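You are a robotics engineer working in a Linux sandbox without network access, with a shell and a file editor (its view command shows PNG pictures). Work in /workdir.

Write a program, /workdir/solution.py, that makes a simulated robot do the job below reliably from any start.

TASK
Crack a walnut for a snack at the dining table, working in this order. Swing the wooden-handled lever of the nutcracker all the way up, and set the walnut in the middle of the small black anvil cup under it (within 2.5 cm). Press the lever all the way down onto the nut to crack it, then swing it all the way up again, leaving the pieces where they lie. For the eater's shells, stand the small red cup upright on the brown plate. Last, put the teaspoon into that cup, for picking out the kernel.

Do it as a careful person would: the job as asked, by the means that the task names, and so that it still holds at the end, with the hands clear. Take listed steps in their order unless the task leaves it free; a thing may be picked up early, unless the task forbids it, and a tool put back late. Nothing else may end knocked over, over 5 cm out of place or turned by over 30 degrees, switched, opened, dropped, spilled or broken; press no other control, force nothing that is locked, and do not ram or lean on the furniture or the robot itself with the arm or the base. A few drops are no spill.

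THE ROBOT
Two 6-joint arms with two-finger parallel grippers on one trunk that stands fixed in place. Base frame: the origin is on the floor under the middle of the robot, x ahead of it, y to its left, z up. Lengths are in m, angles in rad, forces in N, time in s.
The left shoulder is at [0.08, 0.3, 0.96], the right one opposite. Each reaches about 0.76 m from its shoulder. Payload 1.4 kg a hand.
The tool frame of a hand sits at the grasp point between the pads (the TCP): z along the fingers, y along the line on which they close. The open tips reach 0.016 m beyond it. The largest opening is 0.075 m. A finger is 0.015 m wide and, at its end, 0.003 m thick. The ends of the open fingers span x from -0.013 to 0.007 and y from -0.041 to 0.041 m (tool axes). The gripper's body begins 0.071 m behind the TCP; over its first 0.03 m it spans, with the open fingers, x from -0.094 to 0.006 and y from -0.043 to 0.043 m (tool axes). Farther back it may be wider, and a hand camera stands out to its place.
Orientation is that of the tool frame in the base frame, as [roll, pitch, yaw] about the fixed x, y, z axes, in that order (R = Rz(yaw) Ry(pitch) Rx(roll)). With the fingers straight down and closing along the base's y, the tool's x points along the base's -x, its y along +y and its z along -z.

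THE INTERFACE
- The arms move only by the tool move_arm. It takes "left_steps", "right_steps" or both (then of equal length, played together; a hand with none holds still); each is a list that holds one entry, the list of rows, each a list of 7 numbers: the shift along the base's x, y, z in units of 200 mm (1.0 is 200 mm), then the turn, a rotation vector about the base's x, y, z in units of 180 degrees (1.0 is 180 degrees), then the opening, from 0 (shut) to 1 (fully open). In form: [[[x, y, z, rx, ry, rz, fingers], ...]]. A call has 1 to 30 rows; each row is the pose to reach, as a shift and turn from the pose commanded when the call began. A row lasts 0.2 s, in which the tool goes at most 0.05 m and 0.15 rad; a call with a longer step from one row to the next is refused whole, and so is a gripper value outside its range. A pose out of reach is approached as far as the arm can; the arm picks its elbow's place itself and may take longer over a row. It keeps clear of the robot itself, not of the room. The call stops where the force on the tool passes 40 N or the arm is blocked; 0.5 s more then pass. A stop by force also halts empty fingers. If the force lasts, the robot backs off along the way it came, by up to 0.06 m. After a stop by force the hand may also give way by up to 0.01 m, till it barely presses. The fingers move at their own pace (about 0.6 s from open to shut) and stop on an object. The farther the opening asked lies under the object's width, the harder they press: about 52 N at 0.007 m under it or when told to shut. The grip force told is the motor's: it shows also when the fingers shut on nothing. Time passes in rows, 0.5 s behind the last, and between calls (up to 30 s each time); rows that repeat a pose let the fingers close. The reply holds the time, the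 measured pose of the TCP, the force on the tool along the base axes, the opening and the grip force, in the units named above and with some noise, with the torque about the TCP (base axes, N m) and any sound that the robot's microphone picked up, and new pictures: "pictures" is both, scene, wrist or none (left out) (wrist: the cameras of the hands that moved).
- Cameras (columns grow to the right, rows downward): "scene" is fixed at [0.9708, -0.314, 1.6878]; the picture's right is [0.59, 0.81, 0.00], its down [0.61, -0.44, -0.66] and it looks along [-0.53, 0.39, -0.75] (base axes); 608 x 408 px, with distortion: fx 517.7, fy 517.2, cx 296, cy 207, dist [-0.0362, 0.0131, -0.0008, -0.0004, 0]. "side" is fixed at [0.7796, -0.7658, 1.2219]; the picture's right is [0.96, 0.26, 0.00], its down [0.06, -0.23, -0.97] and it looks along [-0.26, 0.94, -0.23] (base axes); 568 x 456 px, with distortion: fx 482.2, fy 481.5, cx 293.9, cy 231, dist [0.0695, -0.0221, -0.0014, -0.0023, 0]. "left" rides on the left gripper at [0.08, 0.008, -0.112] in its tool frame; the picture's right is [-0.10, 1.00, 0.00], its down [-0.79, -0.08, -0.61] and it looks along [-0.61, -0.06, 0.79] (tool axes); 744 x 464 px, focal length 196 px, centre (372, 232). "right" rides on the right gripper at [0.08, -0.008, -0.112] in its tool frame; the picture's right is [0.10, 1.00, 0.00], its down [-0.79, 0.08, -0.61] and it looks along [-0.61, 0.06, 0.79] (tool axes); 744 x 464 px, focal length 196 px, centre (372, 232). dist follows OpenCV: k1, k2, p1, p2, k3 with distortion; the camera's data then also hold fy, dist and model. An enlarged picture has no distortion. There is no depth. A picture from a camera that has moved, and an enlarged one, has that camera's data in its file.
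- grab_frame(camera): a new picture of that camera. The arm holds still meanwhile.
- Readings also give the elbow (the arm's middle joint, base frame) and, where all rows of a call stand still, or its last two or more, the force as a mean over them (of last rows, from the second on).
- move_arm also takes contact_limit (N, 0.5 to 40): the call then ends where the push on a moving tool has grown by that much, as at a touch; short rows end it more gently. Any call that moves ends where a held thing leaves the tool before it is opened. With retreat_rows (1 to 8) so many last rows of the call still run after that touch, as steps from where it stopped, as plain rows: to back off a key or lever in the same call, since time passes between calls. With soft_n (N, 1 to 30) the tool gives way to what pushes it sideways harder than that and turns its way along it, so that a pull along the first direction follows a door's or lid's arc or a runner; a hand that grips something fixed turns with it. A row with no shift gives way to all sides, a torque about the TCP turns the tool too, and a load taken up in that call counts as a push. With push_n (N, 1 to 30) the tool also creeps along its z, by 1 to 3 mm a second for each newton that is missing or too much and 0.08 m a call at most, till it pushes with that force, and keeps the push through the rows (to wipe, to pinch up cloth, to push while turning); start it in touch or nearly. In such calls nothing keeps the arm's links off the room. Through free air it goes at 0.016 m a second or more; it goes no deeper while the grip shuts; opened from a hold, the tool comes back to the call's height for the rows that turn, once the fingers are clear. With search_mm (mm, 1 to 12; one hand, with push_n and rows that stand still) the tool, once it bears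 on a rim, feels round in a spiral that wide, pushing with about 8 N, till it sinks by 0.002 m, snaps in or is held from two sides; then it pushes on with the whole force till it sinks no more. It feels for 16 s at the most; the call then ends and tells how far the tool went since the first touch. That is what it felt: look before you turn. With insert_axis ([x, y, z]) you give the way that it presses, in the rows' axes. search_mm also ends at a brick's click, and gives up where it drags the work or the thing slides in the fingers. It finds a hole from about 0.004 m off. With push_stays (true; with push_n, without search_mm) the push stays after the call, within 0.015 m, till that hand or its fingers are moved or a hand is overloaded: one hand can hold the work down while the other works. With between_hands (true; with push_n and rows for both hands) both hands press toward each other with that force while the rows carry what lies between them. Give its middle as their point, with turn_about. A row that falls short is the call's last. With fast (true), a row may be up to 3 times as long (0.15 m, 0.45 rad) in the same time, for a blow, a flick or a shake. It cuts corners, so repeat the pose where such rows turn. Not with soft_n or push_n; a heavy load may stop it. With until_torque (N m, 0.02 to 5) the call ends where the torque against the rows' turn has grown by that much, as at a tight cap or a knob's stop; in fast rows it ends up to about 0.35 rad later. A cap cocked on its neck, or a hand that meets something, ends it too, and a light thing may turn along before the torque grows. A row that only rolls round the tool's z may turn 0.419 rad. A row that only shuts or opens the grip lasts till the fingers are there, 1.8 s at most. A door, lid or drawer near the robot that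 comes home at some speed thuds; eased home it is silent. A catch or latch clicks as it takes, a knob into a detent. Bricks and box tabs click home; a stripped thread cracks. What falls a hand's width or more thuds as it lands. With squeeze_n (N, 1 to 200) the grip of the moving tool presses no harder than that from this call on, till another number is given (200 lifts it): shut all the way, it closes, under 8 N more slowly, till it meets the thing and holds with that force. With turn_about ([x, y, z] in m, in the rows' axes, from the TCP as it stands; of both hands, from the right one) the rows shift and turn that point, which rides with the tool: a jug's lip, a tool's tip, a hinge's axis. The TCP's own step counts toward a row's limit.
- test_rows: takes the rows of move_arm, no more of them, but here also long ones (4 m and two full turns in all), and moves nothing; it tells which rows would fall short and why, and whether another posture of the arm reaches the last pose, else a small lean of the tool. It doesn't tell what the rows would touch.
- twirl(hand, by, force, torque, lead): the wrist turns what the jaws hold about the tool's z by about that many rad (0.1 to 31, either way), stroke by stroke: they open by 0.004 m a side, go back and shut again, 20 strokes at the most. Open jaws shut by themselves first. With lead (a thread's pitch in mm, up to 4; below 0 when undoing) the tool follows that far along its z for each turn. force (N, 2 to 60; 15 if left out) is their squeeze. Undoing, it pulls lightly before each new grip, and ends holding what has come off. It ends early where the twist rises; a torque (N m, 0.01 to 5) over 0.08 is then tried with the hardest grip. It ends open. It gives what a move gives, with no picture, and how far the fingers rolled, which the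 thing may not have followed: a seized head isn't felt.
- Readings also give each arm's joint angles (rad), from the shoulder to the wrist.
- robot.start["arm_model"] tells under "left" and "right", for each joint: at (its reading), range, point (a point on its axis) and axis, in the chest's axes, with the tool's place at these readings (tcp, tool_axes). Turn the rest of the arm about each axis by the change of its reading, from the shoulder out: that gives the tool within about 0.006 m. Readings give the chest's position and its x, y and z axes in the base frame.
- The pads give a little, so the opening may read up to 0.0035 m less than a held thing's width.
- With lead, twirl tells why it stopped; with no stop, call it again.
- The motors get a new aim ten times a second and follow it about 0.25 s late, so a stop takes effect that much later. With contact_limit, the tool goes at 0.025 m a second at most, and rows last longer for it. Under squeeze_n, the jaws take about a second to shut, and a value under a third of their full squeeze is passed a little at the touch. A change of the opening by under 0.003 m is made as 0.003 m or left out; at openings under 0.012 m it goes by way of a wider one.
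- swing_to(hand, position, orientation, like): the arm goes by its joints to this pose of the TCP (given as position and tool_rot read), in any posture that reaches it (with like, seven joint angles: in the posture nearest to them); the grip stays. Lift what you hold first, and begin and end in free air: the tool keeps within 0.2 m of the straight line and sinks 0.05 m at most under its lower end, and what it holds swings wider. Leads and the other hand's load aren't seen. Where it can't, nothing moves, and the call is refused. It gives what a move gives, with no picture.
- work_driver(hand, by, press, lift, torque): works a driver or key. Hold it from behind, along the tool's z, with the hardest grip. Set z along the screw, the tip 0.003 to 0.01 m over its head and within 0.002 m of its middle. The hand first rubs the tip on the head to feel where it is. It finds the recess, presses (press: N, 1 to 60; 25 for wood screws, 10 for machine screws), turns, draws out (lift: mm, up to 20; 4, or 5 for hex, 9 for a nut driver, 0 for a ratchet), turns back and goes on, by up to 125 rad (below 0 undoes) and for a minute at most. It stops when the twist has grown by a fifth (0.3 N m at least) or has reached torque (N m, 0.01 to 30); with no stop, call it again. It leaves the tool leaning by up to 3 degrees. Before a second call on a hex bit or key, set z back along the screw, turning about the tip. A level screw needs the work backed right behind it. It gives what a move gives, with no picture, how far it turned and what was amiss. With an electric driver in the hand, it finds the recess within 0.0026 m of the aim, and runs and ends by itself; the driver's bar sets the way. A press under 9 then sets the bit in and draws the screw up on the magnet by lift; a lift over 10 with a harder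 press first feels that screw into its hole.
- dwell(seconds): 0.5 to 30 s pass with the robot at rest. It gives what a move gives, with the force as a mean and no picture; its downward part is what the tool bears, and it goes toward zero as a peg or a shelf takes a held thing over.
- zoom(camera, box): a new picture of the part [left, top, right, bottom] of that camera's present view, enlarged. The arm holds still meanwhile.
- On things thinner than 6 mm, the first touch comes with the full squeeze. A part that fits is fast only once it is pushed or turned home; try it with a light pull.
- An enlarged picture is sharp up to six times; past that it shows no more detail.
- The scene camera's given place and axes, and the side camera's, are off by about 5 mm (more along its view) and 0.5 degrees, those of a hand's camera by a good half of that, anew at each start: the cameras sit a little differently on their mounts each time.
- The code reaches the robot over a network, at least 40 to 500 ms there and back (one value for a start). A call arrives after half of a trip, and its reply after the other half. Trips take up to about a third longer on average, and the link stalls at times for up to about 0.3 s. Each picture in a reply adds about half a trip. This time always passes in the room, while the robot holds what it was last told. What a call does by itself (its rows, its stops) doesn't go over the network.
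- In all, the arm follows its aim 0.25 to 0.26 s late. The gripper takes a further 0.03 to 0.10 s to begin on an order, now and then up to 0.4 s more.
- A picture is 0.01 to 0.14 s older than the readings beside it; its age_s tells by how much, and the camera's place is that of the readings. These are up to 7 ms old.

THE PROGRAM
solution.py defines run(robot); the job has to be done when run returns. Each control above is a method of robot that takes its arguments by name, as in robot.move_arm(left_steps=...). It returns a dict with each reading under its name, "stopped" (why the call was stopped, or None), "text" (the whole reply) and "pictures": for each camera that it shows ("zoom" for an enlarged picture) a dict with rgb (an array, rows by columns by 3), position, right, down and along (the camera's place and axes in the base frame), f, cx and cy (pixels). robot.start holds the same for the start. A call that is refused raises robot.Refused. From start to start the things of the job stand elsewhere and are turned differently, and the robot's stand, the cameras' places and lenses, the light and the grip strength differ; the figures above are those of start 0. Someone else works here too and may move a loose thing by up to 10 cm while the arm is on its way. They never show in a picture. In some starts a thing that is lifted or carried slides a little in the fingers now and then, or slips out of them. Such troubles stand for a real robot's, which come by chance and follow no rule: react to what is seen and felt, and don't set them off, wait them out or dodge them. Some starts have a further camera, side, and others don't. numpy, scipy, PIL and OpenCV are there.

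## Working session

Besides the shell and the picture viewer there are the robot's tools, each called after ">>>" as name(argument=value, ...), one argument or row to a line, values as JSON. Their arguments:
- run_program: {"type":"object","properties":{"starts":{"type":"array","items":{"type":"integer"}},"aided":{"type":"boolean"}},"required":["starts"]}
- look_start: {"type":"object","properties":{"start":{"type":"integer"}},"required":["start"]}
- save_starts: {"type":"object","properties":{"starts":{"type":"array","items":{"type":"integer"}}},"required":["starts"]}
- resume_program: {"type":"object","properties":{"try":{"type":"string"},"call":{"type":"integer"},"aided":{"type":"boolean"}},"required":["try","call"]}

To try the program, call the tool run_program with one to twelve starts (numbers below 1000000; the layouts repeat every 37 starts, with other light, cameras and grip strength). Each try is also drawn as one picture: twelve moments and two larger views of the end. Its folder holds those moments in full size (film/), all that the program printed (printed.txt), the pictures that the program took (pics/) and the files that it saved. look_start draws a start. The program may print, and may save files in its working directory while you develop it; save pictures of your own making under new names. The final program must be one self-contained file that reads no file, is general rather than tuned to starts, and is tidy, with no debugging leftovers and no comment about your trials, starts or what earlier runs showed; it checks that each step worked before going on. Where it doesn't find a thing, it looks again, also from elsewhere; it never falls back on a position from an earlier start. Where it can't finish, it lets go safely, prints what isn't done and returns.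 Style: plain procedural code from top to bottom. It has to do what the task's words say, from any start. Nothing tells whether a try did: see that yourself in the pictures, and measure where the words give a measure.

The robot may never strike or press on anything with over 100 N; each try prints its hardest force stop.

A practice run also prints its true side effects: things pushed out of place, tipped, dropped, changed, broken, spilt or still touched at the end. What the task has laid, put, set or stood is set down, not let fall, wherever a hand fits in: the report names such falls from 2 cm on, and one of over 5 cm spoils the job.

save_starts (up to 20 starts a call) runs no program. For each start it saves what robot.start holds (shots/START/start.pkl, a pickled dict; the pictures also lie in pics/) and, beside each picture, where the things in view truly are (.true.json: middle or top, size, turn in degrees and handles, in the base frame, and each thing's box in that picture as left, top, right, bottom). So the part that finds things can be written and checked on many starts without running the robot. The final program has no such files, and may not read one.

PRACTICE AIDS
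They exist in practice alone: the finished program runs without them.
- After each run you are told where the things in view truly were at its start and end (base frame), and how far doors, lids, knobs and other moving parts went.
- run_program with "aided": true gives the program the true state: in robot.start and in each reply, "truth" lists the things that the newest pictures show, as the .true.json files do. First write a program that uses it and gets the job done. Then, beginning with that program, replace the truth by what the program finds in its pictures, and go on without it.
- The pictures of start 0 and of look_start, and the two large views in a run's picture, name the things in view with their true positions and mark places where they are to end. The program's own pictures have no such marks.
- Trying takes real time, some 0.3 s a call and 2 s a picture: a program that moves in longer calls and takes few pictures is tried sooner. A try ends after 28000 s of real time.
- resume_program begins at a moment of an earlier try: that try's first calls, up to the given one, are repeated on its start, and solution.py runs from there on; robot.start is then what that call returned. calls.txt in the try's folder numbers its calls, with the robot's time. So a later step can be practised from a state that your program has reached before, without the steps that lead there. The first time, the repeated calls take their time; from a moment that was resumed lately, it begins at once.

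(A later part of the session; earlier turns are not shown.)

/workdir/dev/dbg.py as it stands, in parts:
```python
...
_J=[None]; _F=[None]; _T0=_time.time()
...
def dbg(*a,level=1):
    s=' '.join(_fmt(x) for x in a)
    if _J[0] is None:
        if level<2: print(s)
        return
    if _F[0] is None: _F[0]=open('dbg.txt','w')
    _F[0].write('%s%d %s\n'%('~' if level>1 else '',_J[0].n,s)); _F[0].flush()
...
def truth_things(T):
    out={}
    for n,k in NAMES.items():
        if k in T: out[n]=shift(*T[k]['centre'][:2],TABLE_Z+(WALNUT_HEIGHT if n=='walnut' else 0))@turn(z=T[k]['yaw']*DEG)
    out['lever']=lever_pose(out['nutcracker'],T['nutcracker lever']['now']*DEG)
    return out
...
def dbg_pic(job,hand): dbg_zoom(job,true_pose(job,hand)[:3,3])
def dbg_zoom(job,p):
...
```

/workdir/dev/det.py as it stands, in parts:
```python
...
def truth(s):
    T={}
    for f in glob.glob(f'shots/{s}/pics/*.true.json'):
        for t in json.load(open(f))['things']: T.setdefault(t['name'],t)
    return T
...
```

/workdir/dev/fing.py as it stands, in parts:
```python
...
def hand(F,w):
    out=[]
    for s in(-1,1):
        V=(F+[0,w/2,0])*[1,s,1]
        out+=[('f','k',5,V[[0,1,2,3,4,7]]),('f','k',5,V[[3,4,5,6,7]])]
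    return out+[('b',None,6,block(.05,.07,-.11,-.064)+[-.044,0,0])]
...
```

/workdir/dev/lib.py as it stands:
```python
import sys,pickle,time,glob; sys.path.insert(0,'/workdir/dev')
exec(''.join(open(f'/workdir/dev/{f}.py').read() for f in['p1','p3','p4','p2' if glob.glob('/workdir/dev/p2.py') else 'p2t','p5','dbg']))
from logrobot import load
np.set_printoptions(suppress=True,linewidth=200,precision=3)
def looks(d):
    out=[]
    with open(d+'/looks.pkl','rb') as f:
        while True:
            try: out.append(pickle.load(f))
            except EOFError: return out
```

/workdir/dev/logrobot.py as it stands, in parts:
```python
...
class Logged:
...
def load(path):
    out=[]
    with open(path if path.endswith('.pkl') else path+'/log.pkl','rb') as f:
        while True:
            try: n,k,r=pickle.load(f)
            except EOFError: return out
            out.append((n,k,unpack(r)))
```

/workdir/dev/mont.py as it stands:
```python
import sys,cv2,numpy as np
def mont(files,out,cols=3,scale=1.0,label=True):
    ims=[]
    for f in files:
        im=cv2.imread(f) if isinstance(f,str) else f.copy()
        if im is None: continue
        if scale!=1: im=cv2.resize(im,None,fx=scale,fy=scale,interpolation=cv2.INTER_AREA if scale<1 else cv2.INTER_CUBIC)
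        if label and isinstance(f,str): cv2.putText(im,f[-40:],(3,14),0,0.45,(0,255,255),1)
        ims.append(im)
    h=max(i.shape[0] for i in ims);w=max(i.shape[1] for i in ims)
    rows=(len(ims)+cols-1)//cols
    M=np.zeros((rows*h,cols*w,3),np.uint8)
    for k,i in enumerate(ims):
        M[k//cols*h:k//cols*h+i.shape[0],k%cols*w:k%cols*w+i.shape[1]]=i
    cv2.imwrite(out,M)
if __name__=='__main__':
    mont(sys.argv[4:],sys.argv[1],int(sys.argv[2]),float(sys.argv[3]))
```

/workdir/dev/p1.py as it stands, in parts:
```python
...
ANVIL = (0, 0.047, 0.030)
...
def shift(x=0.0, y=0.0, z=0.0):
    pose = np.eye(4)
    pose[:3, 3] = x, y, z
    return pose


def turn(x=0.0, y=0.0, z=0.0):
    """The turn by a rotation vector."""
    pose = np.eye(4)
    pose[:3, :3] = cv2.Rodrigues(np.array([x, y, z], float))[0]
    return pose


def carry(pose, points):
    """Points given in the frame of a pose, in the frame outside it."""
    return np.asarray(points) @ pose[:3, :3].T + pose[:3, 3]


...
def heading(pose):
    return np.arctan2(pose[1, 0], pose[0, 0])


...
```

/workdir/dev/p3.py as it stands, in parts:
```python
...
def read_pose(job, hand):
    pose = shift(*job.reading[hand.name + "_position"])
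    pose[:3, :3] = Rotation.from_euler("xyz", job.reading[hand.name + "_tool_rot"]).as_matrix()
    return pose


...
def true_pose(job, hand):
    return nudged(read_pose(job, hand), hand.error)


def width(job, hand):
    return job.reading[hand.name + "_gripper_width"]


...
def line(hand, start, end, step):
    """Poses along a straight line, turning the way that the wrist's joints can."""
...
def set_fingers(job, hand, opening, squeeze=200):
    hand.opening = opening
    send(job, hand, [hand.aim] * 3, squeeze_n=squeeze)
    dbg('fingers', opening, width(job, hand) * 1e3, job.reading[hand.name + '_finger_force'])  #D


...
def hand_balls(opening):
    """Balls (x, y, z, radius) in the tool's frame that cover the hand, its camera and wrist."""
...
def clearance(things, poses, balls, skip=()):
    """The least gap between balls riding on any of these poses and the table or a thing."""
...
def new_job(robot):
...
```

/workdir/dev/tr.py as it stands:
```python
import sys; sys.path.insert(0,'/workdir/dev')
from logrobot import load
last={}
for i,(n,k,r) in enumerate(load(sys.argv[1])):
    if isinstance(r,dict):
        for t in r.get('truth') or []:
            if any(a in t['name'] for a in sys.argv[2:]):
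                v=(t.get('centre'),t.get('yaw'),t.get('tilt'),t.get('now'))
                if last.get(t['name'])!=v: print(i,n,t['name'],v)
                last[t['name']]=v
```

>>> run_program(
  starts=[1,0,6],
  aided=true,
)

```text
start 1: the program crashed; ended at 68 s after 35 calls; force stops 0; side effects: walnut is still touched; picture: runs/009_start1/film.png
truly, at the start (base frame, m): nutcracker lever middle [0.6, -0.14, 0.803], turned to 10.0 degrees (shut -75.0, open 10.0); walnut middle [0.504, -0.076, 0.775], turned 144.0 degrees; nutcracker anvil top [0.6, -0.018, 0.79], turned 90.0 degrees; custard cup middle [0.496, 0.214, 0.783], turned 119.0 degrees; nut dish middle [0.707, 0.219, 0.772], turned -83.0 degrees; teaspoon middle [0.454, 0.028, 0.762], turned -127.0 degrees; beeswax candle middle [0.7, 0.37, 0.797], turned 90.0 degrees; lever nutcracker middle [0.6, -0.065, 0.799], turned 0.0 degrees; beeswax candle middle [0.77, 0.43, 0.797], turned 90.0 degrees
truly, at the end (base frame, m): nutcracker lever middle [0.605, -0.017, 1.001], turned to -75.0 degrees (shut -75.0, open 10.0); walnut middle [0.604, -0.012, 0.842], turned -123.0 degrees; nutcracker anvil top [0.605, -0.02, 0.79], turned 94.0 degrees; custard cup middle [0.496, 0.214, 0.783], turned 119.0 degrees; nut dish middle [0.707, 0.219, 0.772], turned -83.0 degrees; teaspoon middle [0.454, 0.028, 0.762], turned -127.0 degrees; lever nutcracker middle [0.608, -0.067, 0.799], turned 4.0 degrees; used porridge bowl middle [1.0, 0.02, 0.791], turned 90.0 degrees; beeswax candle middle [0.7, 0.37, 0.797], turned 90.0 degrees; wooden spoon middle [-0.135, 0.7, 0.918], turned 90.0 degrees
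truly, parts that move: nutcracker lever turns from -75 (shut) to 10 (open) degrees: 10 at the start, -75 to 10 on the way, -75 at the end
Traceback (most recent call last):
  File "solution.py", line 906, in run
    put(job, take(job, "walnut"))
    ~~~^^^^^^^^^^^^^^^^^^^^^^^^^^
  File "solution.py", line 842, in put
    set_down(job, hand, over_place(0))
                        ~~~~~~~~~~^^^
  File "solution.py", line 834, in over_place
    raise Setback("the %s cannot be brought to its place in this grip" % name)
<run_path>.Setback: the walnut cannot be brought to its place in this grip

start 0: the program crashed; ended at 156 s after 81 calls; force stops 0; side effects: none; picture: runs/009_start0/film.png
truly, at the start (base frame, m): nutcracker lever middle [0.6, -0.09, 0.803], turned to 10.0 degrees (shut -75.0, open 10.0); walnut middle [0.464, -0.155, 0.775], turned 51.0 degrees; nutcracker anvil top [0.6, 0.032, 0.79], turned 90.0 degrees; custard cup middle [0.47, 0.329, 0.783], turned 138.0 degrees; nut dish middle [0.686, 0.263, 0.772], turned -2.0 degrees; teaspoon middle [0.486, 0.122, 0.762], turned -100.0 degrees; beeswax candle middle [0.7, 0.42, 0.797], turned 90.0 degrees; lever nutcracker middle [0.6, -0.015, 0.799], turned 0.0 degrees; beeswax candle middle [0.77, 0.48, 0.797], turned 90.0 degrees
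truly, at the end (base frame, m): nutcracker lever middle [0.606, -0.092, 0.817], turned to 5.4 degrees (shut -75.0, open 10.0); walnut middle [0.601, 0.039, 0.806], turned 68.0 degrees; nutcracker anvil top [0.604, 0.032, 0.79], turned 91.0 degrees; custard cup middle [0.47, 0.329, 0.783], turned 138.0 degrees; nut dish middle [0.686, 0.263, 0.772], turned -2.0 degrees; teaspoon middle [0.486, 0.122, 0.762], turned -100.0 degrees; lever nutcracker middle [0.605, -0.015, 0.799], turned 1.0 degrees
truly, parts that move: nutcracker lever turns from -75 (shut) to 10 (open) degrees: 10 at the start, -75 to 10 on the way, 5.4 at the end
Traceback (most recent call last):
  File "solution.py", line 907, in run
    work_lever(job, True)
    ~~~~~~~~~~^^^^^^^^^^^
  File "solution.py", line 892, in work_lever
    lead_lever(job, hand, hold, LEVER_UP - 2 * DEG)
    ~~~~~~~~~~^^^^^^^^^^^^^^^^^^^^^^^^^^^^^^^^^^^^^
  File "solution.py", line 862, in lead_lever
    move(job, hand, [on_handle(job, hold, angle) for angle in angles], 0.02)
    ~~~~^^^^^^^^^^^^^^^^^^^^^^^^^^^^^^^^^^^^^^^^^^^^^^^^^^^^^^^^^^^^^^^^^^^^
  File "solution.py", line 460, in move
    send(job, hand, aims[1:])
    ~~~~^^^^^^^^^^^^^^^^^^^^^
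  File "solution.py", line 452, in send
    raise Setback(stopped)
<run_path>.Setback: stopped in row 11 (right hand): the held thing left the tool; the commanded pose is now the measured one

start 6: the program crashed; ended at 79 s after 41 calls; force stops 0; side effects: walnut is still touched; nutcracker is still touched; picture: runs/009_start6/film.png
truly, at the start (base frame, m): nutcracker lever middle [0.55, 0.01, 0.803], turned to 10.0 degrees (shut -75.0, open 10.0); walnut middle [0.367, 0.212, 0.775], turned -93.0 degrees; nutcracker anvil top [0.55, 0.132, 0.79], turned 90.0 degrees; custard cup middle [0.414, 0.38, 0.783], turned 156.0 degrees; nut dish middle [0.6, 0.34, 0.772], turned 90.0 degrees; teaspoon middle [0.448, 0.212, 0.762], turned -89.0 degrees; lever nutcracker middle [0.55, 0.085, 0.799], turned 0.0 degrees; beeswax candle middle [0.65, 0.52, 0.797], turned 90.0 degrees; beeswax candle middle [0.72, 0.58, 0.797], turned 90.0 degrees
truly, at the end (base frame, m): nutcracker lever middle [0.558, 0.14, 1.001], turned to -74.9 degrees (shut -75.0, open 10.0); walnut middle [0.556, 0.137, 0.807], turned -109.0 degrees; nutcracker anvil top [0.558, 0.138, 0.79], turned 90.0 degrees; custard cup middle [0.414, 0.38, 0.783], turned 156.0 degrees; nut dish middle [0.6, 0.34, 0.772], turned 90.0 degrees; teaspoon middle [0.448, 0.212, 0.762], turned -89.0 degrees; lever nutcracker middle [0.557, 0.091, 0.799], turned 0.0 degrees; used porridge bowl middle [0.95, 0.17, 0.791], turned 90.0 degrees; beeswax candle middle [0.65, 0.52, 0.797], turned 90.0 degrees
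truly, parts that move: nutcracker lever turns from -75 (shut) to 10 (open) degrees: 10 at the start, -75 to 10 on the way, -74.9 at the end
Traceback (most recent call last):
  File "solution.py", line 906, in run
    put(job, take(job, "walnut"))
    ~~~^^^^^^^^^^^^^^^^^^^^^^^^^^
  File "solution.py", line 842, in put
    set_down(job, hand, over_place(0))
    ~~~~~~~~^^^^^^^^^^^^^^^^^^^^^^^^^^
  File "solution.py", line 849, in set_down
    settle(job, hand, raised(goal, 0.012), 0.003)
    ~~~~~~^^^^^^^^^^^^^^^^^^^^^^^^^^^^^^^^^^^^^^^
  File "solution.py", line 474, in settle
    raise Setback("the %s hand met something on its way" % hand.name)
<run_path>.Setback: the right hand met something on its way
```

```bash
cd /workdir && grep -v '^~' runs/009_start1/dbg.txt | tail -n 13 | cut -c1-170; echo; grep -v '^~' runs/009_start0/dbg.txt| tail -n 30 | cut -c1-190; echo; tail -22 runs/009_start6/dbg.txt | cut -c1-170; python3 dev/mont.py dev/m.jpg 2 0.9 runs/009_start1/fit/03[35].jpg $(ls runs/009_start6/fit/*.jpg | tail -2) $(ls runs/009_start0/near/*.jpg | tail -1)
```

```text
30    TRUE walnut [503.0 -80.0 775.0] 147 14
31   place 0.205 [0.0 15.0 -135.0] [23.5 53.0 16.9 12.6]
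31 travel right [596.3 -23.9 841.4] way 0 2
33 look right [-4.3 -3.8 -12.6] [-1.9 -0.6 0.6] nut:(0.606,352) pla:(0.313,101) cup:(0.734,143) spo:(0.87,65) lev:(0.875,32) loa:(0.424,64)
33   regrip [4.0 -2.3 3.2 0.5 -5.3 -2.6]
33    TRUE walnut [613.0 -21.0 844.0] -152 8
33    EST walnut [595.4 -18.2 844.2]
33   place 0.219 [0.0 15.0 -105.0] [19.3 33.4 39.0 40.9]
33 travel right [597.5 -24.2 832.1] way 0 1.52
35 look right [-4.6 -4.0 -8.0] [-0.1 -0.4 -0.2] nut:(0.704,314) pla:(0.104,88) cup:(0.741,101) spo:(0.871,148) lev:(0.826,50) loa:(0.532,60)
35   regrip [-4.3 2.9 -4.0 -0.3 7.3 -6.9]
35    TRUE walnut [604.0 -12.0 842.0] -123 4
35    EST walnut [600.0 -16.6 831.4]

51 fingers 0.0464 46.1 0
52    TRUE walnut [604.0 42.0 806.0] 71 23
53 lever hold right ((0,18,0,90),0.272,0.0108)
53 travel right [510.0 19.3 1071.4] way 0 7.43
55 look right [2.2 3.5 -10.8] [-2.1 1.2 -1.8] lev:(0.856,196)
55 travel right [555.0 19.3 1071.4] way 0 10.6
57 look right [-0.0 4.2 -9.1] [-2.0 1.4 -1.6] lev:(0.875,172)
59   settled [0.3 -0.4 0.0] (-3.7,-1.8,0)
61   settled [1.5 -0.2 0.9] (-4,-2.5,0.1)
62 fingers 0 21.9 5.9
64 lever aim 2 at 0.044 (1.4,1.6,0.9) 21.8 [3.0 -242.1 0.0]
64    TRUE lever 2.2
64    TRUE nutcracker [604.0 -15.0 799.0] 1 0
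65 fingers 0 21.1 48.5
66 press 6 2.53 (-0.9,-0.2,1.5) (0.08,-0.12,0.01) 4.4 (0.604,-0.015,0.799) 0
67 press 12 4.43 (-1.1,-0.5,8.9) (0.11,-0.23,-0.06) 5.7 (0.604,-0.015,0.799) 0
68 press 18 5.49 (-1.6,-0.3,15.7) (0.1,-0.21,-0.07) 6.2 (0.604,-0.015,0.799) 0
69 press 22 6.59 (-1.9,0.4,21) (0.15,-0.24,-0.09) 6.5 (0.604,-0.015,0.799) 0
70 press 26 7.42 (1.7,0,24.3) (0,-0.13,-0.08) 6.9 (0.604,-0.015,0.799) 0
71 press 30 8.99 (2.7,0.7,28.6) (0.03,-0.23,-0.03) 7.2 (0.604,-0.015,0.799) 0
72 press 33 9.62 (-0.6,0.2,31) (0.16,-0.43,-0.08) 7.5 (0.604,-0.015,0.799) 0
73 STOP stopped in row 5 (right hand): the arm was blocked; the commanded pose is now the measured one
73 press 36 4.21 (-11.8,-2.5,6.6) (0.12,-0.23,0.02) 5.9 (0.605,-0.015,0.799) 0
74 STOP stopped in row 30 (right hand): the arm was blocked; the commanded pose is now the measured one
74 press 39 5.23 (-11.1,-1.8,5.2) (-0.17,-0.21,0.04) 6.9 (0.605,-0.015,0.799) 0
75 press 15 7.13 (-2.9,-1.2,19.9) (0,-0.15,-0.02) 7.6 (0.605,-0.015,0.799) 0
76 press 0 5.31 (-7.7,-2.1,6) (0.01,-0.04,0.02) 7 (0.605,-0.015,0.799) 0
78 fingers 0 21.6 8.3
79 STOP stopped in row 11 (right hand): the held thing left the tool; the commanded pose is now the measured one
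80 fingers 0.05 49.8 0

27   settled [0.2 0.1 0.8] (-1.4,-3.6,1.2)
29 fingers 0 30.6 16.4
30    TRUE walnut [368.0 212.0 775.0] -95 14
31   place 0.329 [0.0 15.0 -135.0] [40.7 54.9 3.2 2.5]
31 travel right [546.1 127.5 842.6] way 9 2
33 look right [-3.3 -5.1 -15.2] [-0.7 2.6 -2.8] nut:(0.773,344) pla:(0.408,134) cup:(0.845,146) spo:(0.494,153) lev:(0.75,37) loa:(0.666,53)
33   regrip [0.7 1.3 0.3 -1.8 7.0 -2.3]
33    TRUE walnut [548.0 140.0 848.0] -120 16
33    EST walnut [548.5 133.8 847.2]
33   place 0.482 [0.0 0.0 -120.0] [38.6 45.4 13.3 12.7]
33 travel right [548.4 126.4 829.2] way 0 1.78
35 look right [-6.9 -12.2 -13.7] [-1.7 2.9 -2.8] nut:(0.72,343) pla:(0.299,102) cup:(0.748,114) spo:(0.684,162) lev:(0.89,35) loa:(0.562,52)
35   regrip [0.4 -0.4 0.3 0.2 1.6 -0.2]
35    TRUE walnut [551.0 129.0 838.0] -109 14
35    EST walnut [548.3 132.1 835.0]
35   place 0.374 [0.0 0.0 -120.0] [38.4 46.9 14.0 12.2]
~36   settle [0.8 1.4 -7.3] [0.2 -0.0 -0.6]
~37   settle [0.1 -0.2 -5.6] [-0.3 0.2 -0.4]
~38   settle [0.5 -0.7 -5.1] [-0.3 0.2 -0.3]
~39   settle [-0.3 -1.4 -4.2] [-0.7 0.4 -0.4]
~40   settle [-1.8 -1.6 9.2] [0.6 0.3 0.7]
41   settled [-0.9 0.8 11.1] (6.8,6.2,0.1)
```

View /workdir/dev/m.jpg

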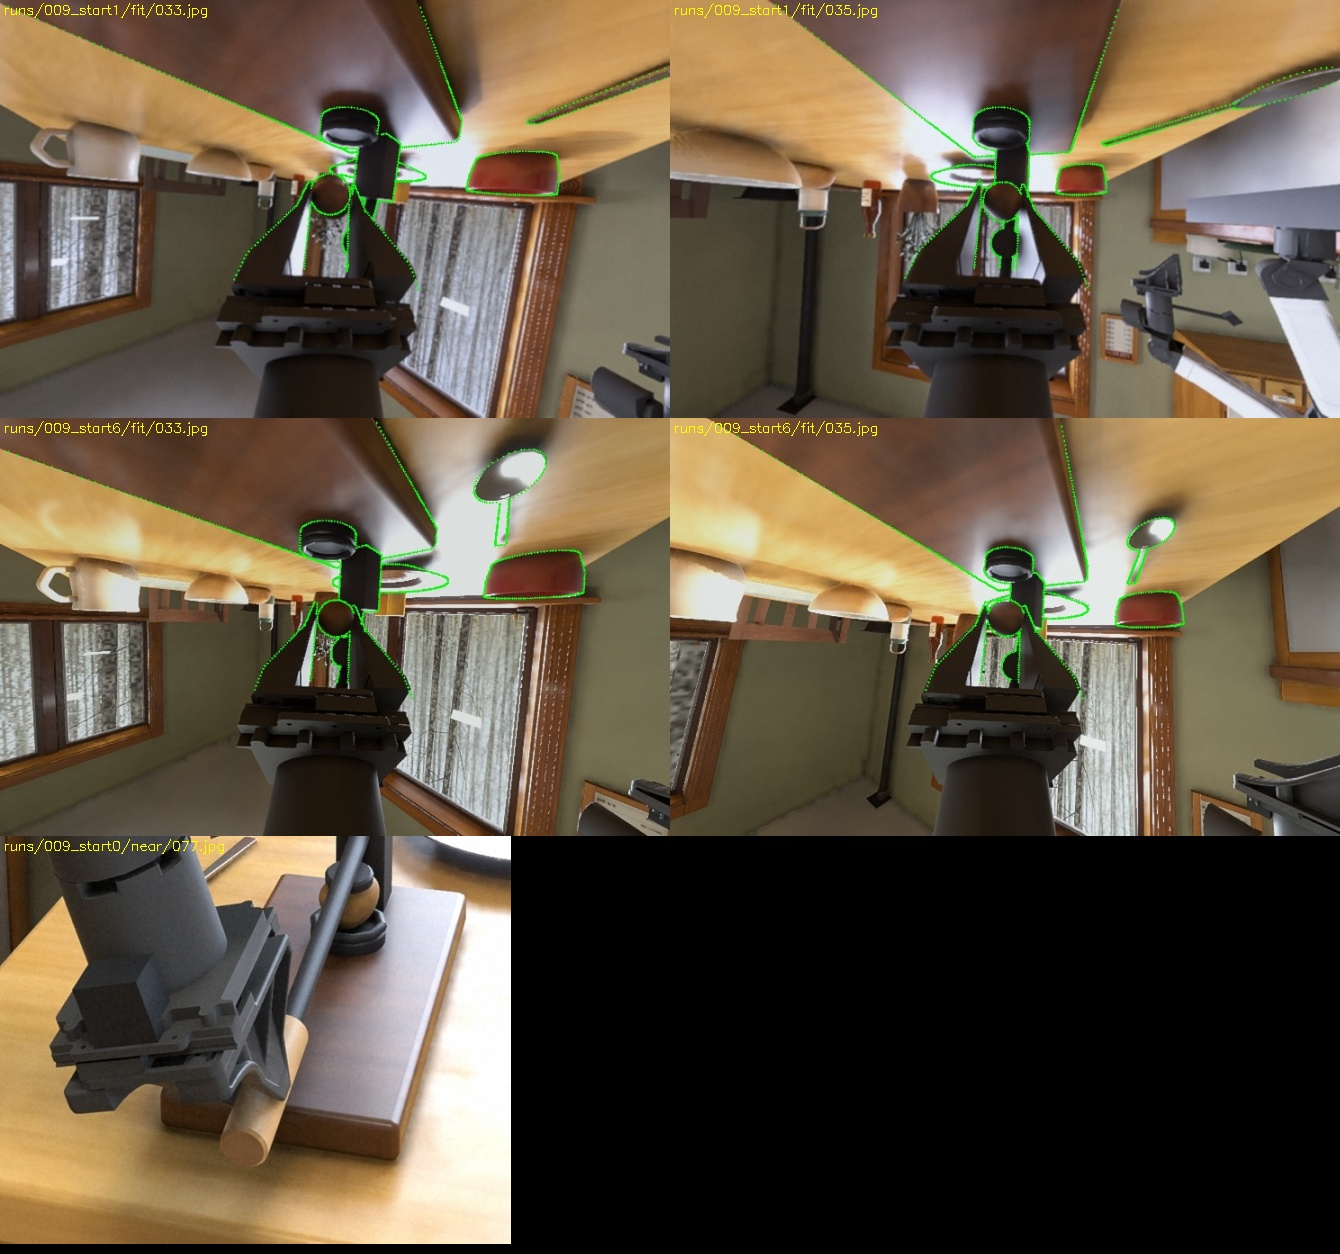

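```bash
cd /workdir && cat > dev/x2.py <<'EOF'

def run(robot):
    robot=Logged(robot); _J[0]=robot
    job=new_job(robot); robot.grab_frame(camera='scene'); job.things=truth_things(robot.truth); hand=job.hands[1]; hand.opening=0
    def rep(s):
        r=job.reading
        dbg(s,read_pose(job,hand)[:3,3]*1e3,r['right_wrist_force'],robot.truth['nutcracker lever']['now'],robot.truth['lever nutcracker']['tilt'],robot.truth['walnut'],[t['name'] for t in r['truth'] if 'nut' in t['name'] or 'shell' in t['name']])
    p0=read_pose(job,hand)
    def tr(f,*a,**k):
        try: f(*a,**k)
        except Setback: pass
    for F in (10,20,28,32,33.5):
        tr(press_down,job,hand,F); rep('F%g'%F)
        if F==28: a28=hand.aim
    job.reading=robot.dwell(seconds=15); rep('dwell'); dbg(job.reading['text'][-300:])
    tr(press_down,job,hand,20); rep('F20')
    for i in range(2):
        tr(send,job,hand,[hand.aim]*30,push_n=30); rep('push_n'); dbg(job.reading['text'][-400:])
    dbg_pic(job,hand)
EOF
cd dev && cat p1.py p3.py p4.py dbg.py x2.py > ../solution.py
```

```text
(no output)
```

>>> resume_program(
  try="009_start0",
  call=65,
  aided=true,
)

```text
start 0: the program crashed; ended at 160 s after 10 calls; force stops 0; side effects: nut lever is still touched; picture: runs/010_start0/film.png
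truly, at the start (base frame, m): nutcracker lever middle [0.6, -0.09, 0.803], turned to 10.0 degrees (shut -75.0, open 10.0); walnut middle [0.464, -0.155, 0.775], turned 51.0 degrees; nutcracker anvil top [0.6, 0.032, 0.79], turned 90.0 degrees; custard cup middle [0.47, 0.329, 0.783], turned 138.0 degrees; nut dish middle [0.686, 0.263, 0.772], turned -2.0 degrees; teaspoon middle [0.486, 0.122, 0.762], turned -100.0 degrees; beeswax candle middle [0.7, 0.42, 0.797], turned 90.0 degrees; lever nutcracker middle [0.6, -0.015, 0.799], turned 0.0 degrees; beeswax candle middle [0.77, 0.48, 0.797], turned 90.0 degrees
truly, at the end (base frame, m): nutcracker lever middle [0.606, -0.091, 0.809], turned to 8.1 degrees (shut -75.0, open 10.0); walnut middle [0.602, 0.041, 0.806], turned 60.0 degrees; nutcracker anvil top [0.604, 0.032, 0.79], turned 91.0 degrees; custard cup middle [0.47, 0.329, 0.783], turned 138.0 degrees; nut dish middle [0.686, 0.263, 0.772], turned -2.0 degrees; teaspoon middle [0.486, 0.122, 0.762], turned -100.0 degrees; lever nutcracker middle [0.605, -0.015, 0.799], turned 1.0 degrees
truly, parts that move: nutcracker lever turns from -75 (shut) to 10 (open) degrees: 10 at the start, -75 to 10 on the way, 8.1 at the end
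Traceback (most recent call last):
  File "solution.py", line 856, in run
    dbg_pic(job,hand)
    ~~~~~~~^^^^^^^^^^
  File "solution.py", line 829, in dbg_pic
    def dbg_pic(job,hand): dbg_zoom(job,true_pose(job,hand)[:3,3])
                           ~~~~~~~~^^^^^^^^^^^^^^^^^^^^^^^^^^^^^^^
  File "solution.py", line 833, in dbg_zoom
    v=make_view(job.robot.start['pictures'][c]); u=project(v,p); r=0.11*pixels_per_metre(v,p)
                ~~~~~~~~~~~~~~~~~~~~~~~~~~~^^^
KeyError: 'scene'
```

```bash
cd /workdir && cat runs/010*/dbg.txt | cut -c1-330
```

```text
2 F10 [600.4 -166.7 826.2] (-0.6,1,6.1) 5.4 0 nam:walnut cen:(0.603,0.041,0.806) siz:(0.038,0.032,0.031) yaw:71 til:23 foo:(0.782,0.829) (nutcracker lever,walnut,nutcracker anvil,nut dish,lever nutcracker)
3 F20 [597.7 -166.9 815.9] (-0.7,-0.2,19.4) 6.4 0 nam:walnut cen:(0.603,0.041,0.805) siz:(0.038,0.032,0.031) yaw:71 til:23 foo:(0.782,0.829) (nutcracker lever,walnut,nutcracker anvil,nut dish,lever nutcracker)
4 F28 [595.0 -167.0 805.3] (3.3,1.4,26.9) 7.1 0 nam:walnut cen:(0.603,0.04,0.805) siz:(0.038,0.032,0.031) yaw:71 til:24 foo:(0.781,0.829) (nutcracker lever,walnut,nutcracker anvil,nut dish,lever nutcracker)
5 F32 [594.9 -167.0 801.6] (-5.2,-0.5,32.2) 7.5 0 nam:walnut cen:(0.603,0.04,0.805) siz:(0.038,0.032,0.031) yaw:71 til:25 foo:(0.781,0.829) (nutcracker lever,walnut,nutcracker anvil,nut dish,lever nutcracker)
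6 F33.5 [594.8 -167.0 800.0] (-5.7,-0.7,35.1) 7.7 0 nam:walnut cen:(0.603,0.04,0.805) siz:(0.038,0.032,0.031) yaw:71 til:26 foo:(0.78,0.829) (nutcracker lever,walnut,nutcracker anvil,nut dish,lever nutcracker)
7 dwell [594.7 -166.8 798.8] (-3.2,-0.5,34.6) 8 0 nam:walnut cen:(0.603,0.04,0.806) siz:(0.038,0.032,0.031) yaw:66 til:38 foo:(0.781,0.831) (nutcracker lever,walnut,nutcracker anvil,nut dish,lever nutcracker)
7 oment: [0.04, -0.28, -0.1]
right_gripper_width: 0.0211
right_finger_force: 47.4
right_joint angles: [0.155, 0.965, 0.0, 1.187, 0.702, 1.536, 1.726]
right_elbow: [0.294, -0.2631, 1.11]
chest position: [-0.0007, 0.0, 0.9601]
chest axes: [[1.0, 0.0, 0.0007], [0.0, 1.0, -0.0002], [-0.0007, 0.0002, 1.0]]
8 F20 [598.3 -166.2 808.7] (0.1,0.1,24.7) 7.7 0 nam:walnut cen:(0.603,0.04,0.806) siz:(0.038,0.032,0.031) yaw:64 til:38 foo:(0.781,0.831) (nutcracker lever,walnut,nutcracker anvil,nut dish,lever nutcracker)
9 push_n [597.1 -164.9 800.6] (-8.1,-1.6,31.3) 8 0 nam:walnut cen:(0.602,0.04,0.806) siz:(0.038,0.032,0.031) yaw:62 til:39 foo:(0.781,0.831) (nutcracker lever,walnut,nutcracker anvil,nut dish,lever nutcracker)
9  [-6.42, -1.35, 29.71]
right_moment: [-0.06, 0.02, -0.05]
right_gripper_width: 0.0211
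right_finger_force: 48.5
right_joint angles: [0.147, 0.974, 0.0, 1.171, 0.705, 1.497, 1.719]
right_elbow: [0.296, -0.2649, 1.108]
right joints allow a turn about the tool's z of: [0.349, -3.84]
chest position: [-0.0008, -0.0001, 0.9601]
chest axes: [[1.0, 0.0, 0.0008], [0.0, 1.0, -0.0001], [-0.0008, 0.0001, 1.0]]
10 push_n [597.6 -164.5 800.1] (-6.7,-2.1,32.2) 8.1 0 nam:walnut cen:(0.602,0.041,0.806) siz:(0.038,0.032,0.031) yaw:60 til:39 foo:(0.781,0.831) (nutcracker lever,walnut,nutcracker anvil,nut dish,lever nutcracker)
10  [-8.28, -2.16, 31.81]
right_moment: [-0.04, 0.1, -0.08]
right_gripper_width: 0.0211
right_finger_force: 49.1
right_joint angles: [0.145, 0.979, 0.0, 1.166, 0.707, 1.496, 1.719]
right_elbow: [0.2959, -0.265, 1.1069]
right joints allow a turn about the tool's z of: [0.349, -3.84]
chest position: [-0.0008, -0.0001, 0.9601]
chest axes: [[1.0, 0.0, 0.0008], [0.0, 1.0, -0.0001], [-0.0008, 0.0001, 1.0]]
```

```bash
cd /workdir && cat > dev/x2.py <<'EOF'

def run(robot):
    robot=Logged(robot); _J[0]=robot
    job=new_job(robot); robot.start['pictures']={**robot.grab_frame(camera='side')['pictures'],**robot.grab_frame(camera='scene')['pictures']}; job.things=truth_things(robot.truth); hand=job.hands[1]; hand.opening=0
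    def rep(s):
        r=job.reading
        dbg(s,read_pose(job,hand)[:3,3]*1e3,r['right_wrist_force'],robot.truth['nutcracker lever']['now'],robot.truth['lever nutcracker']['tilt'],robot.truth['walnut']['centre'],len(r['truth']))
    def tr(f,*a,**k):
        try: f(*a,**k)
        except Setback: pass
    p0=read_pose(job,hand); set_fingers(job,hand,.04); tr(settle,job,hand,shift(0,-.027,-.003)@p0); set_fingers(job,hand,0)
    A={}
    for F in (6,12,20,28,32,34,20,10,5):
        tr(press_down,job,hand,F); rep('F%g'%F); A[F]=hand.aim
    mid=line(hand,hand.aim,A[34],.01); mid=mid[len(mid)//2]
    tr(send,job,hand,[mid,A[34],A[34],A[34]],fast=True); rep('fast'); dbg(job.reading['text'][-200:])
    for F in (20,10,3): tr(press_down,job,hand,F); rep('F%g'%F)
    tr(move,job,hand,[shift(0,0,.06)@read_pose(job,hand)])
    dbg_zoom(job,carry(job.things['nutcracker'],ANVIL))
EOF
cd dev && cat p1.py p3.py p4.py dbg.py x2.py > ../solution.py
```

```text
(no output)
```

>>> resume_program(
  try="009_start0",
  call=65,
  aided=true,
)

```text
start 0: the program ran to its end; ended at 157 s after 24 calls; force stops 0; side effects: none; picture: runs/011_start0/film.png
truly, at the start (base frame, m): nutcracker lever middle [0.6, -0.09, 0.803], turned to 10.0 degrees (shut -75.0, open 10.0); walnut middle [0.464, -0.155, 0.775], turned 51.0 degrees; nutcracker anvil top [0.6, 0.032, 0.79], turned 90.0 degrees; custard cup middle [0.47, 0.329, 0.783], turned 138.0 degrees; nut dish middle [0.686, 0.263, 0.772], turned -2.0 degrees; teaspoon middle [0.486, 0.122, 0.762], turned -100.0 degrees; beeswax candle middle [0.7, 0.42, 0.797], turned 90.0 degrees; lever nutcracker middle [0.6, -0.015, 0.799], turned 0.0 degrees; beeswax candle middle [0.77, 0.48, 0.797],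 turned 90.0 degrees
truly, at the end (base frame, m): nutcracker lever middle [0.606, -0.092, 0.82], turned to 4.3 degrees (shut -75.0, open 10.0); walnut middle [0.603, 0.041, 0.806], turned 71.0 degrees; nutcracker anvil top [0.604, 0.032, 0.79], turned 91.0 degrees; custard cup middle [0.47, 0.329, 0.783], turned 138.0 degrees; nut dish middle [0.686, 0.263, 0.772], turned -2.0 degrees; teaspoon middle [0.486, 0.122, 0.762], turned -100.0 degrees; lever nutcracker middle [0.605, -0.015, 0.799], turned 1.0 degrees; chair middle [0.75, -0.38, 0.46], turned 180.0 degrees
truly, parts that move: nutcracker lever turns from -75 (shut) to 10 (open) degrees: 10 at the start, 2.2 to 10 on the way, 4.3 at the end
```

```bash
cd /workdir && cat runs/011*/dbg.txt | cut -c1-200; cp runs/011*/near/*.jpg dev/m.jpg
```

```text
3 fingers 0.04 40.1 0.1
~4   settle [1.4 1.5 7.4] [0.3 -0.7 0.5]
~5   settle [1.8 1.1 7.1] [0.2 -0.8 0.1]
~6   settle [3.5 0.5 6.1] [0.2 -1.1 -0.1]
~7   settle [-2.8 -0.4 -3.5] [-0.1 0.8 -0.2]
~8   settle [-0.3 0.1 -0.9] [-0.1 0.2 -0.1]
8   settled [-0.3 0.1 -0.9] (-4.1,0.5,-0.5)
9 fingers 0 0 38.8
10 F6 [576.4 -200.5 805.2] (0.3,-0.2,1.2) 4.3 0 (0.603,0.041,0.806) 8
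11 F12 [529.7 -215.2 748.1] (-5.7,-0.2,0.8) 4.3 0 (0.603,0.041,0.806) 8
12 F20 [475.9 -233.9 681.8] (-1.8,0.5,1.8) 4.3 0 (0.603,0.041,0.806) 8
13 F28 [463.4 -226.0 652.6] (-1.7,-0.7,17) 4.3 0 (0.603,0.041,0.806) 8
14 F32 [462.6 -207.9 637.0] (-1.3,-2.9,24.7) 4.3 0 (0.603,0.041,0.806) 8
15 F34 [459.5 -202.5 627.8] (-3.7,-1.1,32.1) 4.3 0 (0.603,0.041,0.806) 8
16 F20 [461.3 -200.0 633.4] (-5.8,-0.4,25.4) 4.3 0 (0.603,0.041,0.806) 8
17 F10 [460.7 -199.5 635.6] (-5.6,0.3,16.2) 4.3 0 (0.603,0.041,0.806) 8
18 F5 [460.0 -199.0 637.1] (-4.2,0.2,8.2) 4.3 0 (0.603,0.041,0.806) 8
19 fast [459.2 -203.9 628.7] (0.4,-1.4,31.4) 4.3 0 (0.603,0.041,0.806) 8
19 , -0.2841, 1.0329]
right joints allow a turn about the tool's z of: [0.349, -3.84]
chest position: [-0.0005, 0.0001, 0.96]
chest axes: [[1.0, 0.0, 0.0006], [0.0, 1.0, -0.0001], [-0.0006, 0.0001, 1.0]]
20 F20 [462.0 -201.0 633.2] (-4.6,-0.6,25) 4.3 0 (0.603,0.041,0.806) 8
21 F10 [461.5 -199.9 635.6] (-2.6,0.3,14.5) 4.3 0 (0.603,0.041,0.806) 8
22 F3 [461.0 -199.6 637.0] (-4.3,0.5,9.2) 4.3 0 (0.603,0.041,0.806) 8
```

View /workdir/dev/m.jpg

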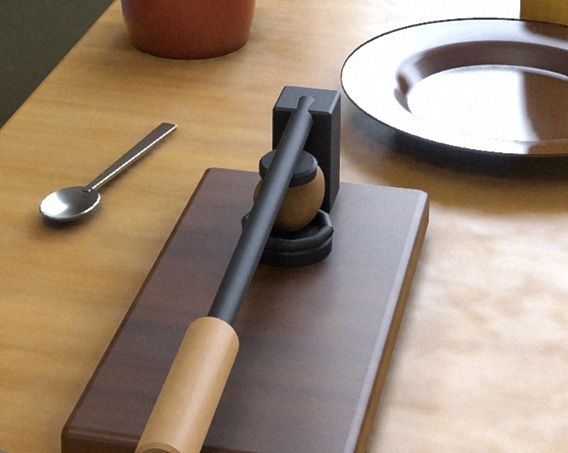

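```bash
cd /workdir && python3 - <<'EOF'
p=open('dev/x2.py').read()
p=p.replace("shift(0,-.027,-.003)@p0); set_fingers(job,hand,0)","shift(0.002,-.027,-.02)@p0); set_fingers(job,hand,0)\n    if not .018<width(job,hand)<.026: return")
p=p.replace("A[F]=hand.aim\n","A[F]=hand.aim\n        if width(job,hand)<.017 or read_pose(job,hand)[2,3]<p0[2,3]-.065:\n            tr(press_down,job,hand,0); return\n")
open('dev/x2.py','w').write(p)
EOF
cd dev && cat p1.py p3.py p4.py dbg.py x2.py > ../solution.py
```

```text
(no output)
```

>>> resume_program(
  try="009_start0",
  call=65,
  aided=true,
)

```text
start 0: the program ran to its end; ended at 159 s after 23 calls; force stops 0; side effects: nut lever is still touched; picture: runs/012_start0/film.png
truly, at the start (base frame, m): nutcracker lever middle [0.6, -0.09, 0.803], turned to 10.0 degrees (shut -75.0, open 10.0); walnut middle [0.464, -0.155, 0.775], turned 51.0 degrees; nutcracker anvil top [0.6, 0.032, 0.79], turned 90.0 degrees; custard cup middle [0.47, 0.329, 0.783], turned 138.0 degrees; nut dish middle [0.686, 0.263, 0.772], turned -2.0 degrees; teaspoon middle [0.486, 0.122, 0.762], turned -100.0 degrees; beeswax candle middle [0.7, 0.42, 0.797], turned 90.0 degrees; lever nutcracker middle [0.6, -0.015, 0.799], turned 0.0 degrees; beeswax candle middle [0.77, 0.48, 0.797], turned 90.0 degrees
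truly, at the end (base frame, m): nutcracker lever middle [0.605, -0.093, 0.832], turned to 0.6 degrees (shut -75.0, open 10.0); walnut middle [0.601, 0.04, 0.806], turned 66.0 degrees; nutcracker anvil top [0.603, 0.032, 0.79], turned 91.0 degrees; custard cup middle [0.47, 0.329, 0.783], turned 138.0 degrees; nut dish middle [0.686, 0.263, 0.772], turned -2.0 degrees; teaspoon middle [0.486, 0.122, 0.762], turned -100.0 degrees; lever nutcracker middle [0.604, -0.015, 0.799], turned 1.0 degrees
truly, parts that move: nutcracker lever turns from -75 (shut) to 10 (open) degrees: 10 at the start, 0.6 to 10 on the way, 0.6 at the end
```

```bash
cd /workdir && grep -v '^~' runs/012*/dbg.txt | cut -c1-200; cp runs/012*/near/*.jpg dev/m.jpg
```

```text
3 fingers 0.04 40.1 0.1
7   settled [0.2 -0.4 0.8] (-4.6,0.2,-0.5)
8 fingers 0 21.4 51.9
9 F6 [604.6 -193.7 816.4] (-0.9,-0.2,4.1) 5.3 0 (0.603,0.041,0.806) 8
10 F12 [602.9 -193.9 810.0] (0.8,1.4,12.9) 6.1 0 (0.603,0.041,0.806) 8
11 F20 [600.6 -193.9 803.0] (-2,-0.2,20.5) 6.7 0 (0.603,0.041,0.805) 8
12 F28 [597.6 -193.9 791.4] (1.1,1.4,27.1) 7.3 0 (0.603,0.04,0.805) 8
13 F32 [597.0 -193.9 787.0] (-1.4,1.7,33.6) 7.8 0 (0.603,0.04,0.805) 8
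14 F34 [597.6 -193.8 783.2] (1.3,1.6,33.8) 8.1 0 (0.603,0.04,0.805) 8
15 F20 [600.8 -192.7 792.8] (-5.9,-0.7,24.4) 7.6 0 (0.603,0.039,0.805) 8
16 F10 [605.3 -192.9 801.3] (1.5,-0.2,13.7) 7.1 0 (0.603,0.039,0.806) 8
17 F5 [606.2 -192.7 803.4] (2.2,0.6,8.4) 7.2 0 (0.603,0.039,0.806) 8
18 fast [597.3 -191.3 782.0] (4.1,-0.4,31.5) 8.1 0 (0.603,0.039,0.805) 8
18  -0.277, 1.1029]
right joints allow a turn about the tool's z of: [0.349, -3.84]
chest position: [-0.0005, 0.0002, 0.9601]
chest axes: [[1.0, 0.0, 0.0006], [0.0, 1.0, -0.0002], [-0.0006, 0.0002, 1.0]]
19 F20 [601.2 -191.7 790.6] (-3.4,-1.2,25.2) 8.1 0 (0.603,0.039,0.805) 8
20 F10 [605.1 -191.8 798.2] (-1.6,0.2,14.2) 7.6 0 (0.603,0.039,0.806) 8
21 F3 [606.7 -191.8 803.0] (-1.6,-0.8,6) 7.2 0 (0.603,0.039,0.806) 8
```

```bash
cd /workdir && python3 dev/tr.py runs/009_start6 'lever nutcracker' 'nutcracker lever' | tail -12; cat > dev/t.py <<'EOF'
from lib import *
for d,ns in [('runs/009_start6',(32,34,36,38,40,41)),('runs/007_start0',(30,32,34,36,38,41,44)),('runs/008_start0',(30,32,36,38,40)),('runs/009_start1',(32,34))]:
    L=load(d); K=looks(d)
    for n in ns:
        # hand pose from the true walnut and the planned grip
        k=[k for k in K if k['hand']['held']][0]; h=SimpleNamespace(**k['hand']); h.error=[k for k in K if k['hand']['held']][-1]['hand']['error']
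        r=L[n][2]; job=SimpleNamespace(reading=r); T={t['name']:t for t in r['truth']}
        if 'walnut' not in T: continue
        th=truth_things(T); P=true_pose(job,h); P=turn(z=heading(truth_things(k['truth'])['nutcracker']))@P; P[:3,3]+=T['walnut']['centre']-(P@h.grip)[:3,3]
        b=hand_balls(width(job,h)); b=b[b[:,2]<-.005]; g=[clearance({a:th[a] for a in('lever','nutcracker')},[P],b[i:i+1],['table']) for i in range(len(b))]
        i=np.argmin(g); print(d,n,T['lever nutcracker']['centre'],T['lever nutcracker']['yaw'],'gap %.1f'%(g[i]*1e3),b[i]*1e3)
EOF
python3 dev/t.py
```

```text
0 start nutcracker lever ([0.55, 0.01, 0.803], None, None, 10.0)
0 start lever nutcracker ([0.55, 0.085, 0.799], 0.0, 0, None)
15 move_arm nutcracker lever ([0.554, 0.04, 0.935], None, None, -36.1)
15 move_arm lever nutcracker ([0.553, 0.085, 0.799], 1.0, 0, None)
16 move_arm nutcracker lever ([0.552, 0.134, 1.001], None, None, -75.0)
17 move_arm nutcracker lever ([0.552, 0.134, 1.001], None, None, -74.9)
34 move_arm nutcracker lever ([0.556, 0.139, 1.001], None, None, -75.0)
34 move_arm lever nutcracker ([0.556, 0.089, 0.799], 0.0, 0, None)
39 move_arm lever nutcracker ([0.556, 0.09, 0.799], 0.0, 0, None)
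40 move_arm nutcracker lever ([0.558, 0.141, 1.001], None, None, -75.0)
40 move_arm lever nutcracker ([0.557, 0.091, 0.799], 0.0, 0, None)
41 move_arm nutcracker lever ([0.558, 0.14, 1.001], None, None, -74.9)
runs/009_start6 32 [0.553, 0.085, 0.799] 1.0 gap 3.5 [-23.     17.8    -7.667   2.667]
runs/009_start6 34 [0.556, 0.089, 0.799] 0.0 gap 9.3 [-87.   22.3 -66.    7. ]
runs/009_start6 36 [0.556, 0.089, 0.799] 0.0 gap 7.4 [-87.   22.3 -66.    7. ]
runs/009_start6 38 [0.556, 0.089, 0.799] 0.0 gap 7.1 [-87.   22.3 -66.    7. ]
runs/009_start6 40 [0.557, 0.091, 0.799] 0.0 gap 7.5 [-87.   22.3 -66.    7. ]
runs/009_start6 41 [0.557, 0.091, 0.799] 0.0 gap 9.3 [-87.   22.3 -66.    7. ]
runs/007_start0 30 [0.606, -0.015, 0.799] 2.0 gap 5.3 [-87.   22.2 -66.    7. ]
runs/007_start0 32 [0.606, -0.015, 0.799] 2.0 gap 4.1 [-38.667  18.867 -28.333   3.667]
runs/007_start0 34 [0.61, -0.012, 0.799] 0.0 gap 3.0 [-87.   22.2 -66.    7. ]
runs/007_start0 36 [0.612, -0.011, 0.799] 0.0 gap 1.9 [-87.   22.2 -66.    7. ]
runs/007_start0 38 [0.612, -0.011, 0.799] 0.0 gap 2.4 [-87.   22.2 -66.    7. ]
runs/007_start0 41 [0.612, -0.011, 0.799] 0.0 gap 3.1 [-87.   22.2 -66.    7. ]
runs/007_start0 44 [0.612, -0.011, 0.799] 0.0 gap 3.0 [-87.   30.2 -66.    7. ]
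runs/008_start0 30 [0.602, -0.015, 0.799] 1.0 gap 7.3 [-87.   22.2 -66.    7. ]
runs/008_start0 32 [0.602, -0.015, 0.799] 1.0 gap 5.6 [-87.   22.2 -66.    7. ]
runs/008_start0 36 [0.602, -0.015, 0.799] 1.0 gap 5.7 [-87.   22.2 -66.    7. ]
runs/008_start0 38 [0.602, -0.015, 0.799] 1.0 gap 6.7 [-87.    22.15 -66.     7.  ]
runs/008_start0 40 [0.603, -0.015, 0.799] 1.0 gap 7.8 [-23.     25.55   -7.667   2.667]
runs/009_start1 32 [0.608, -0.067, 0.799] 4.0 gap 9.7 [-87.  23. -66.   7.]
runs/009_start1 34 [0.608, -0.067, 0.799] 4.0 gap 4.4 [-87.  23. -66.   7.]
```

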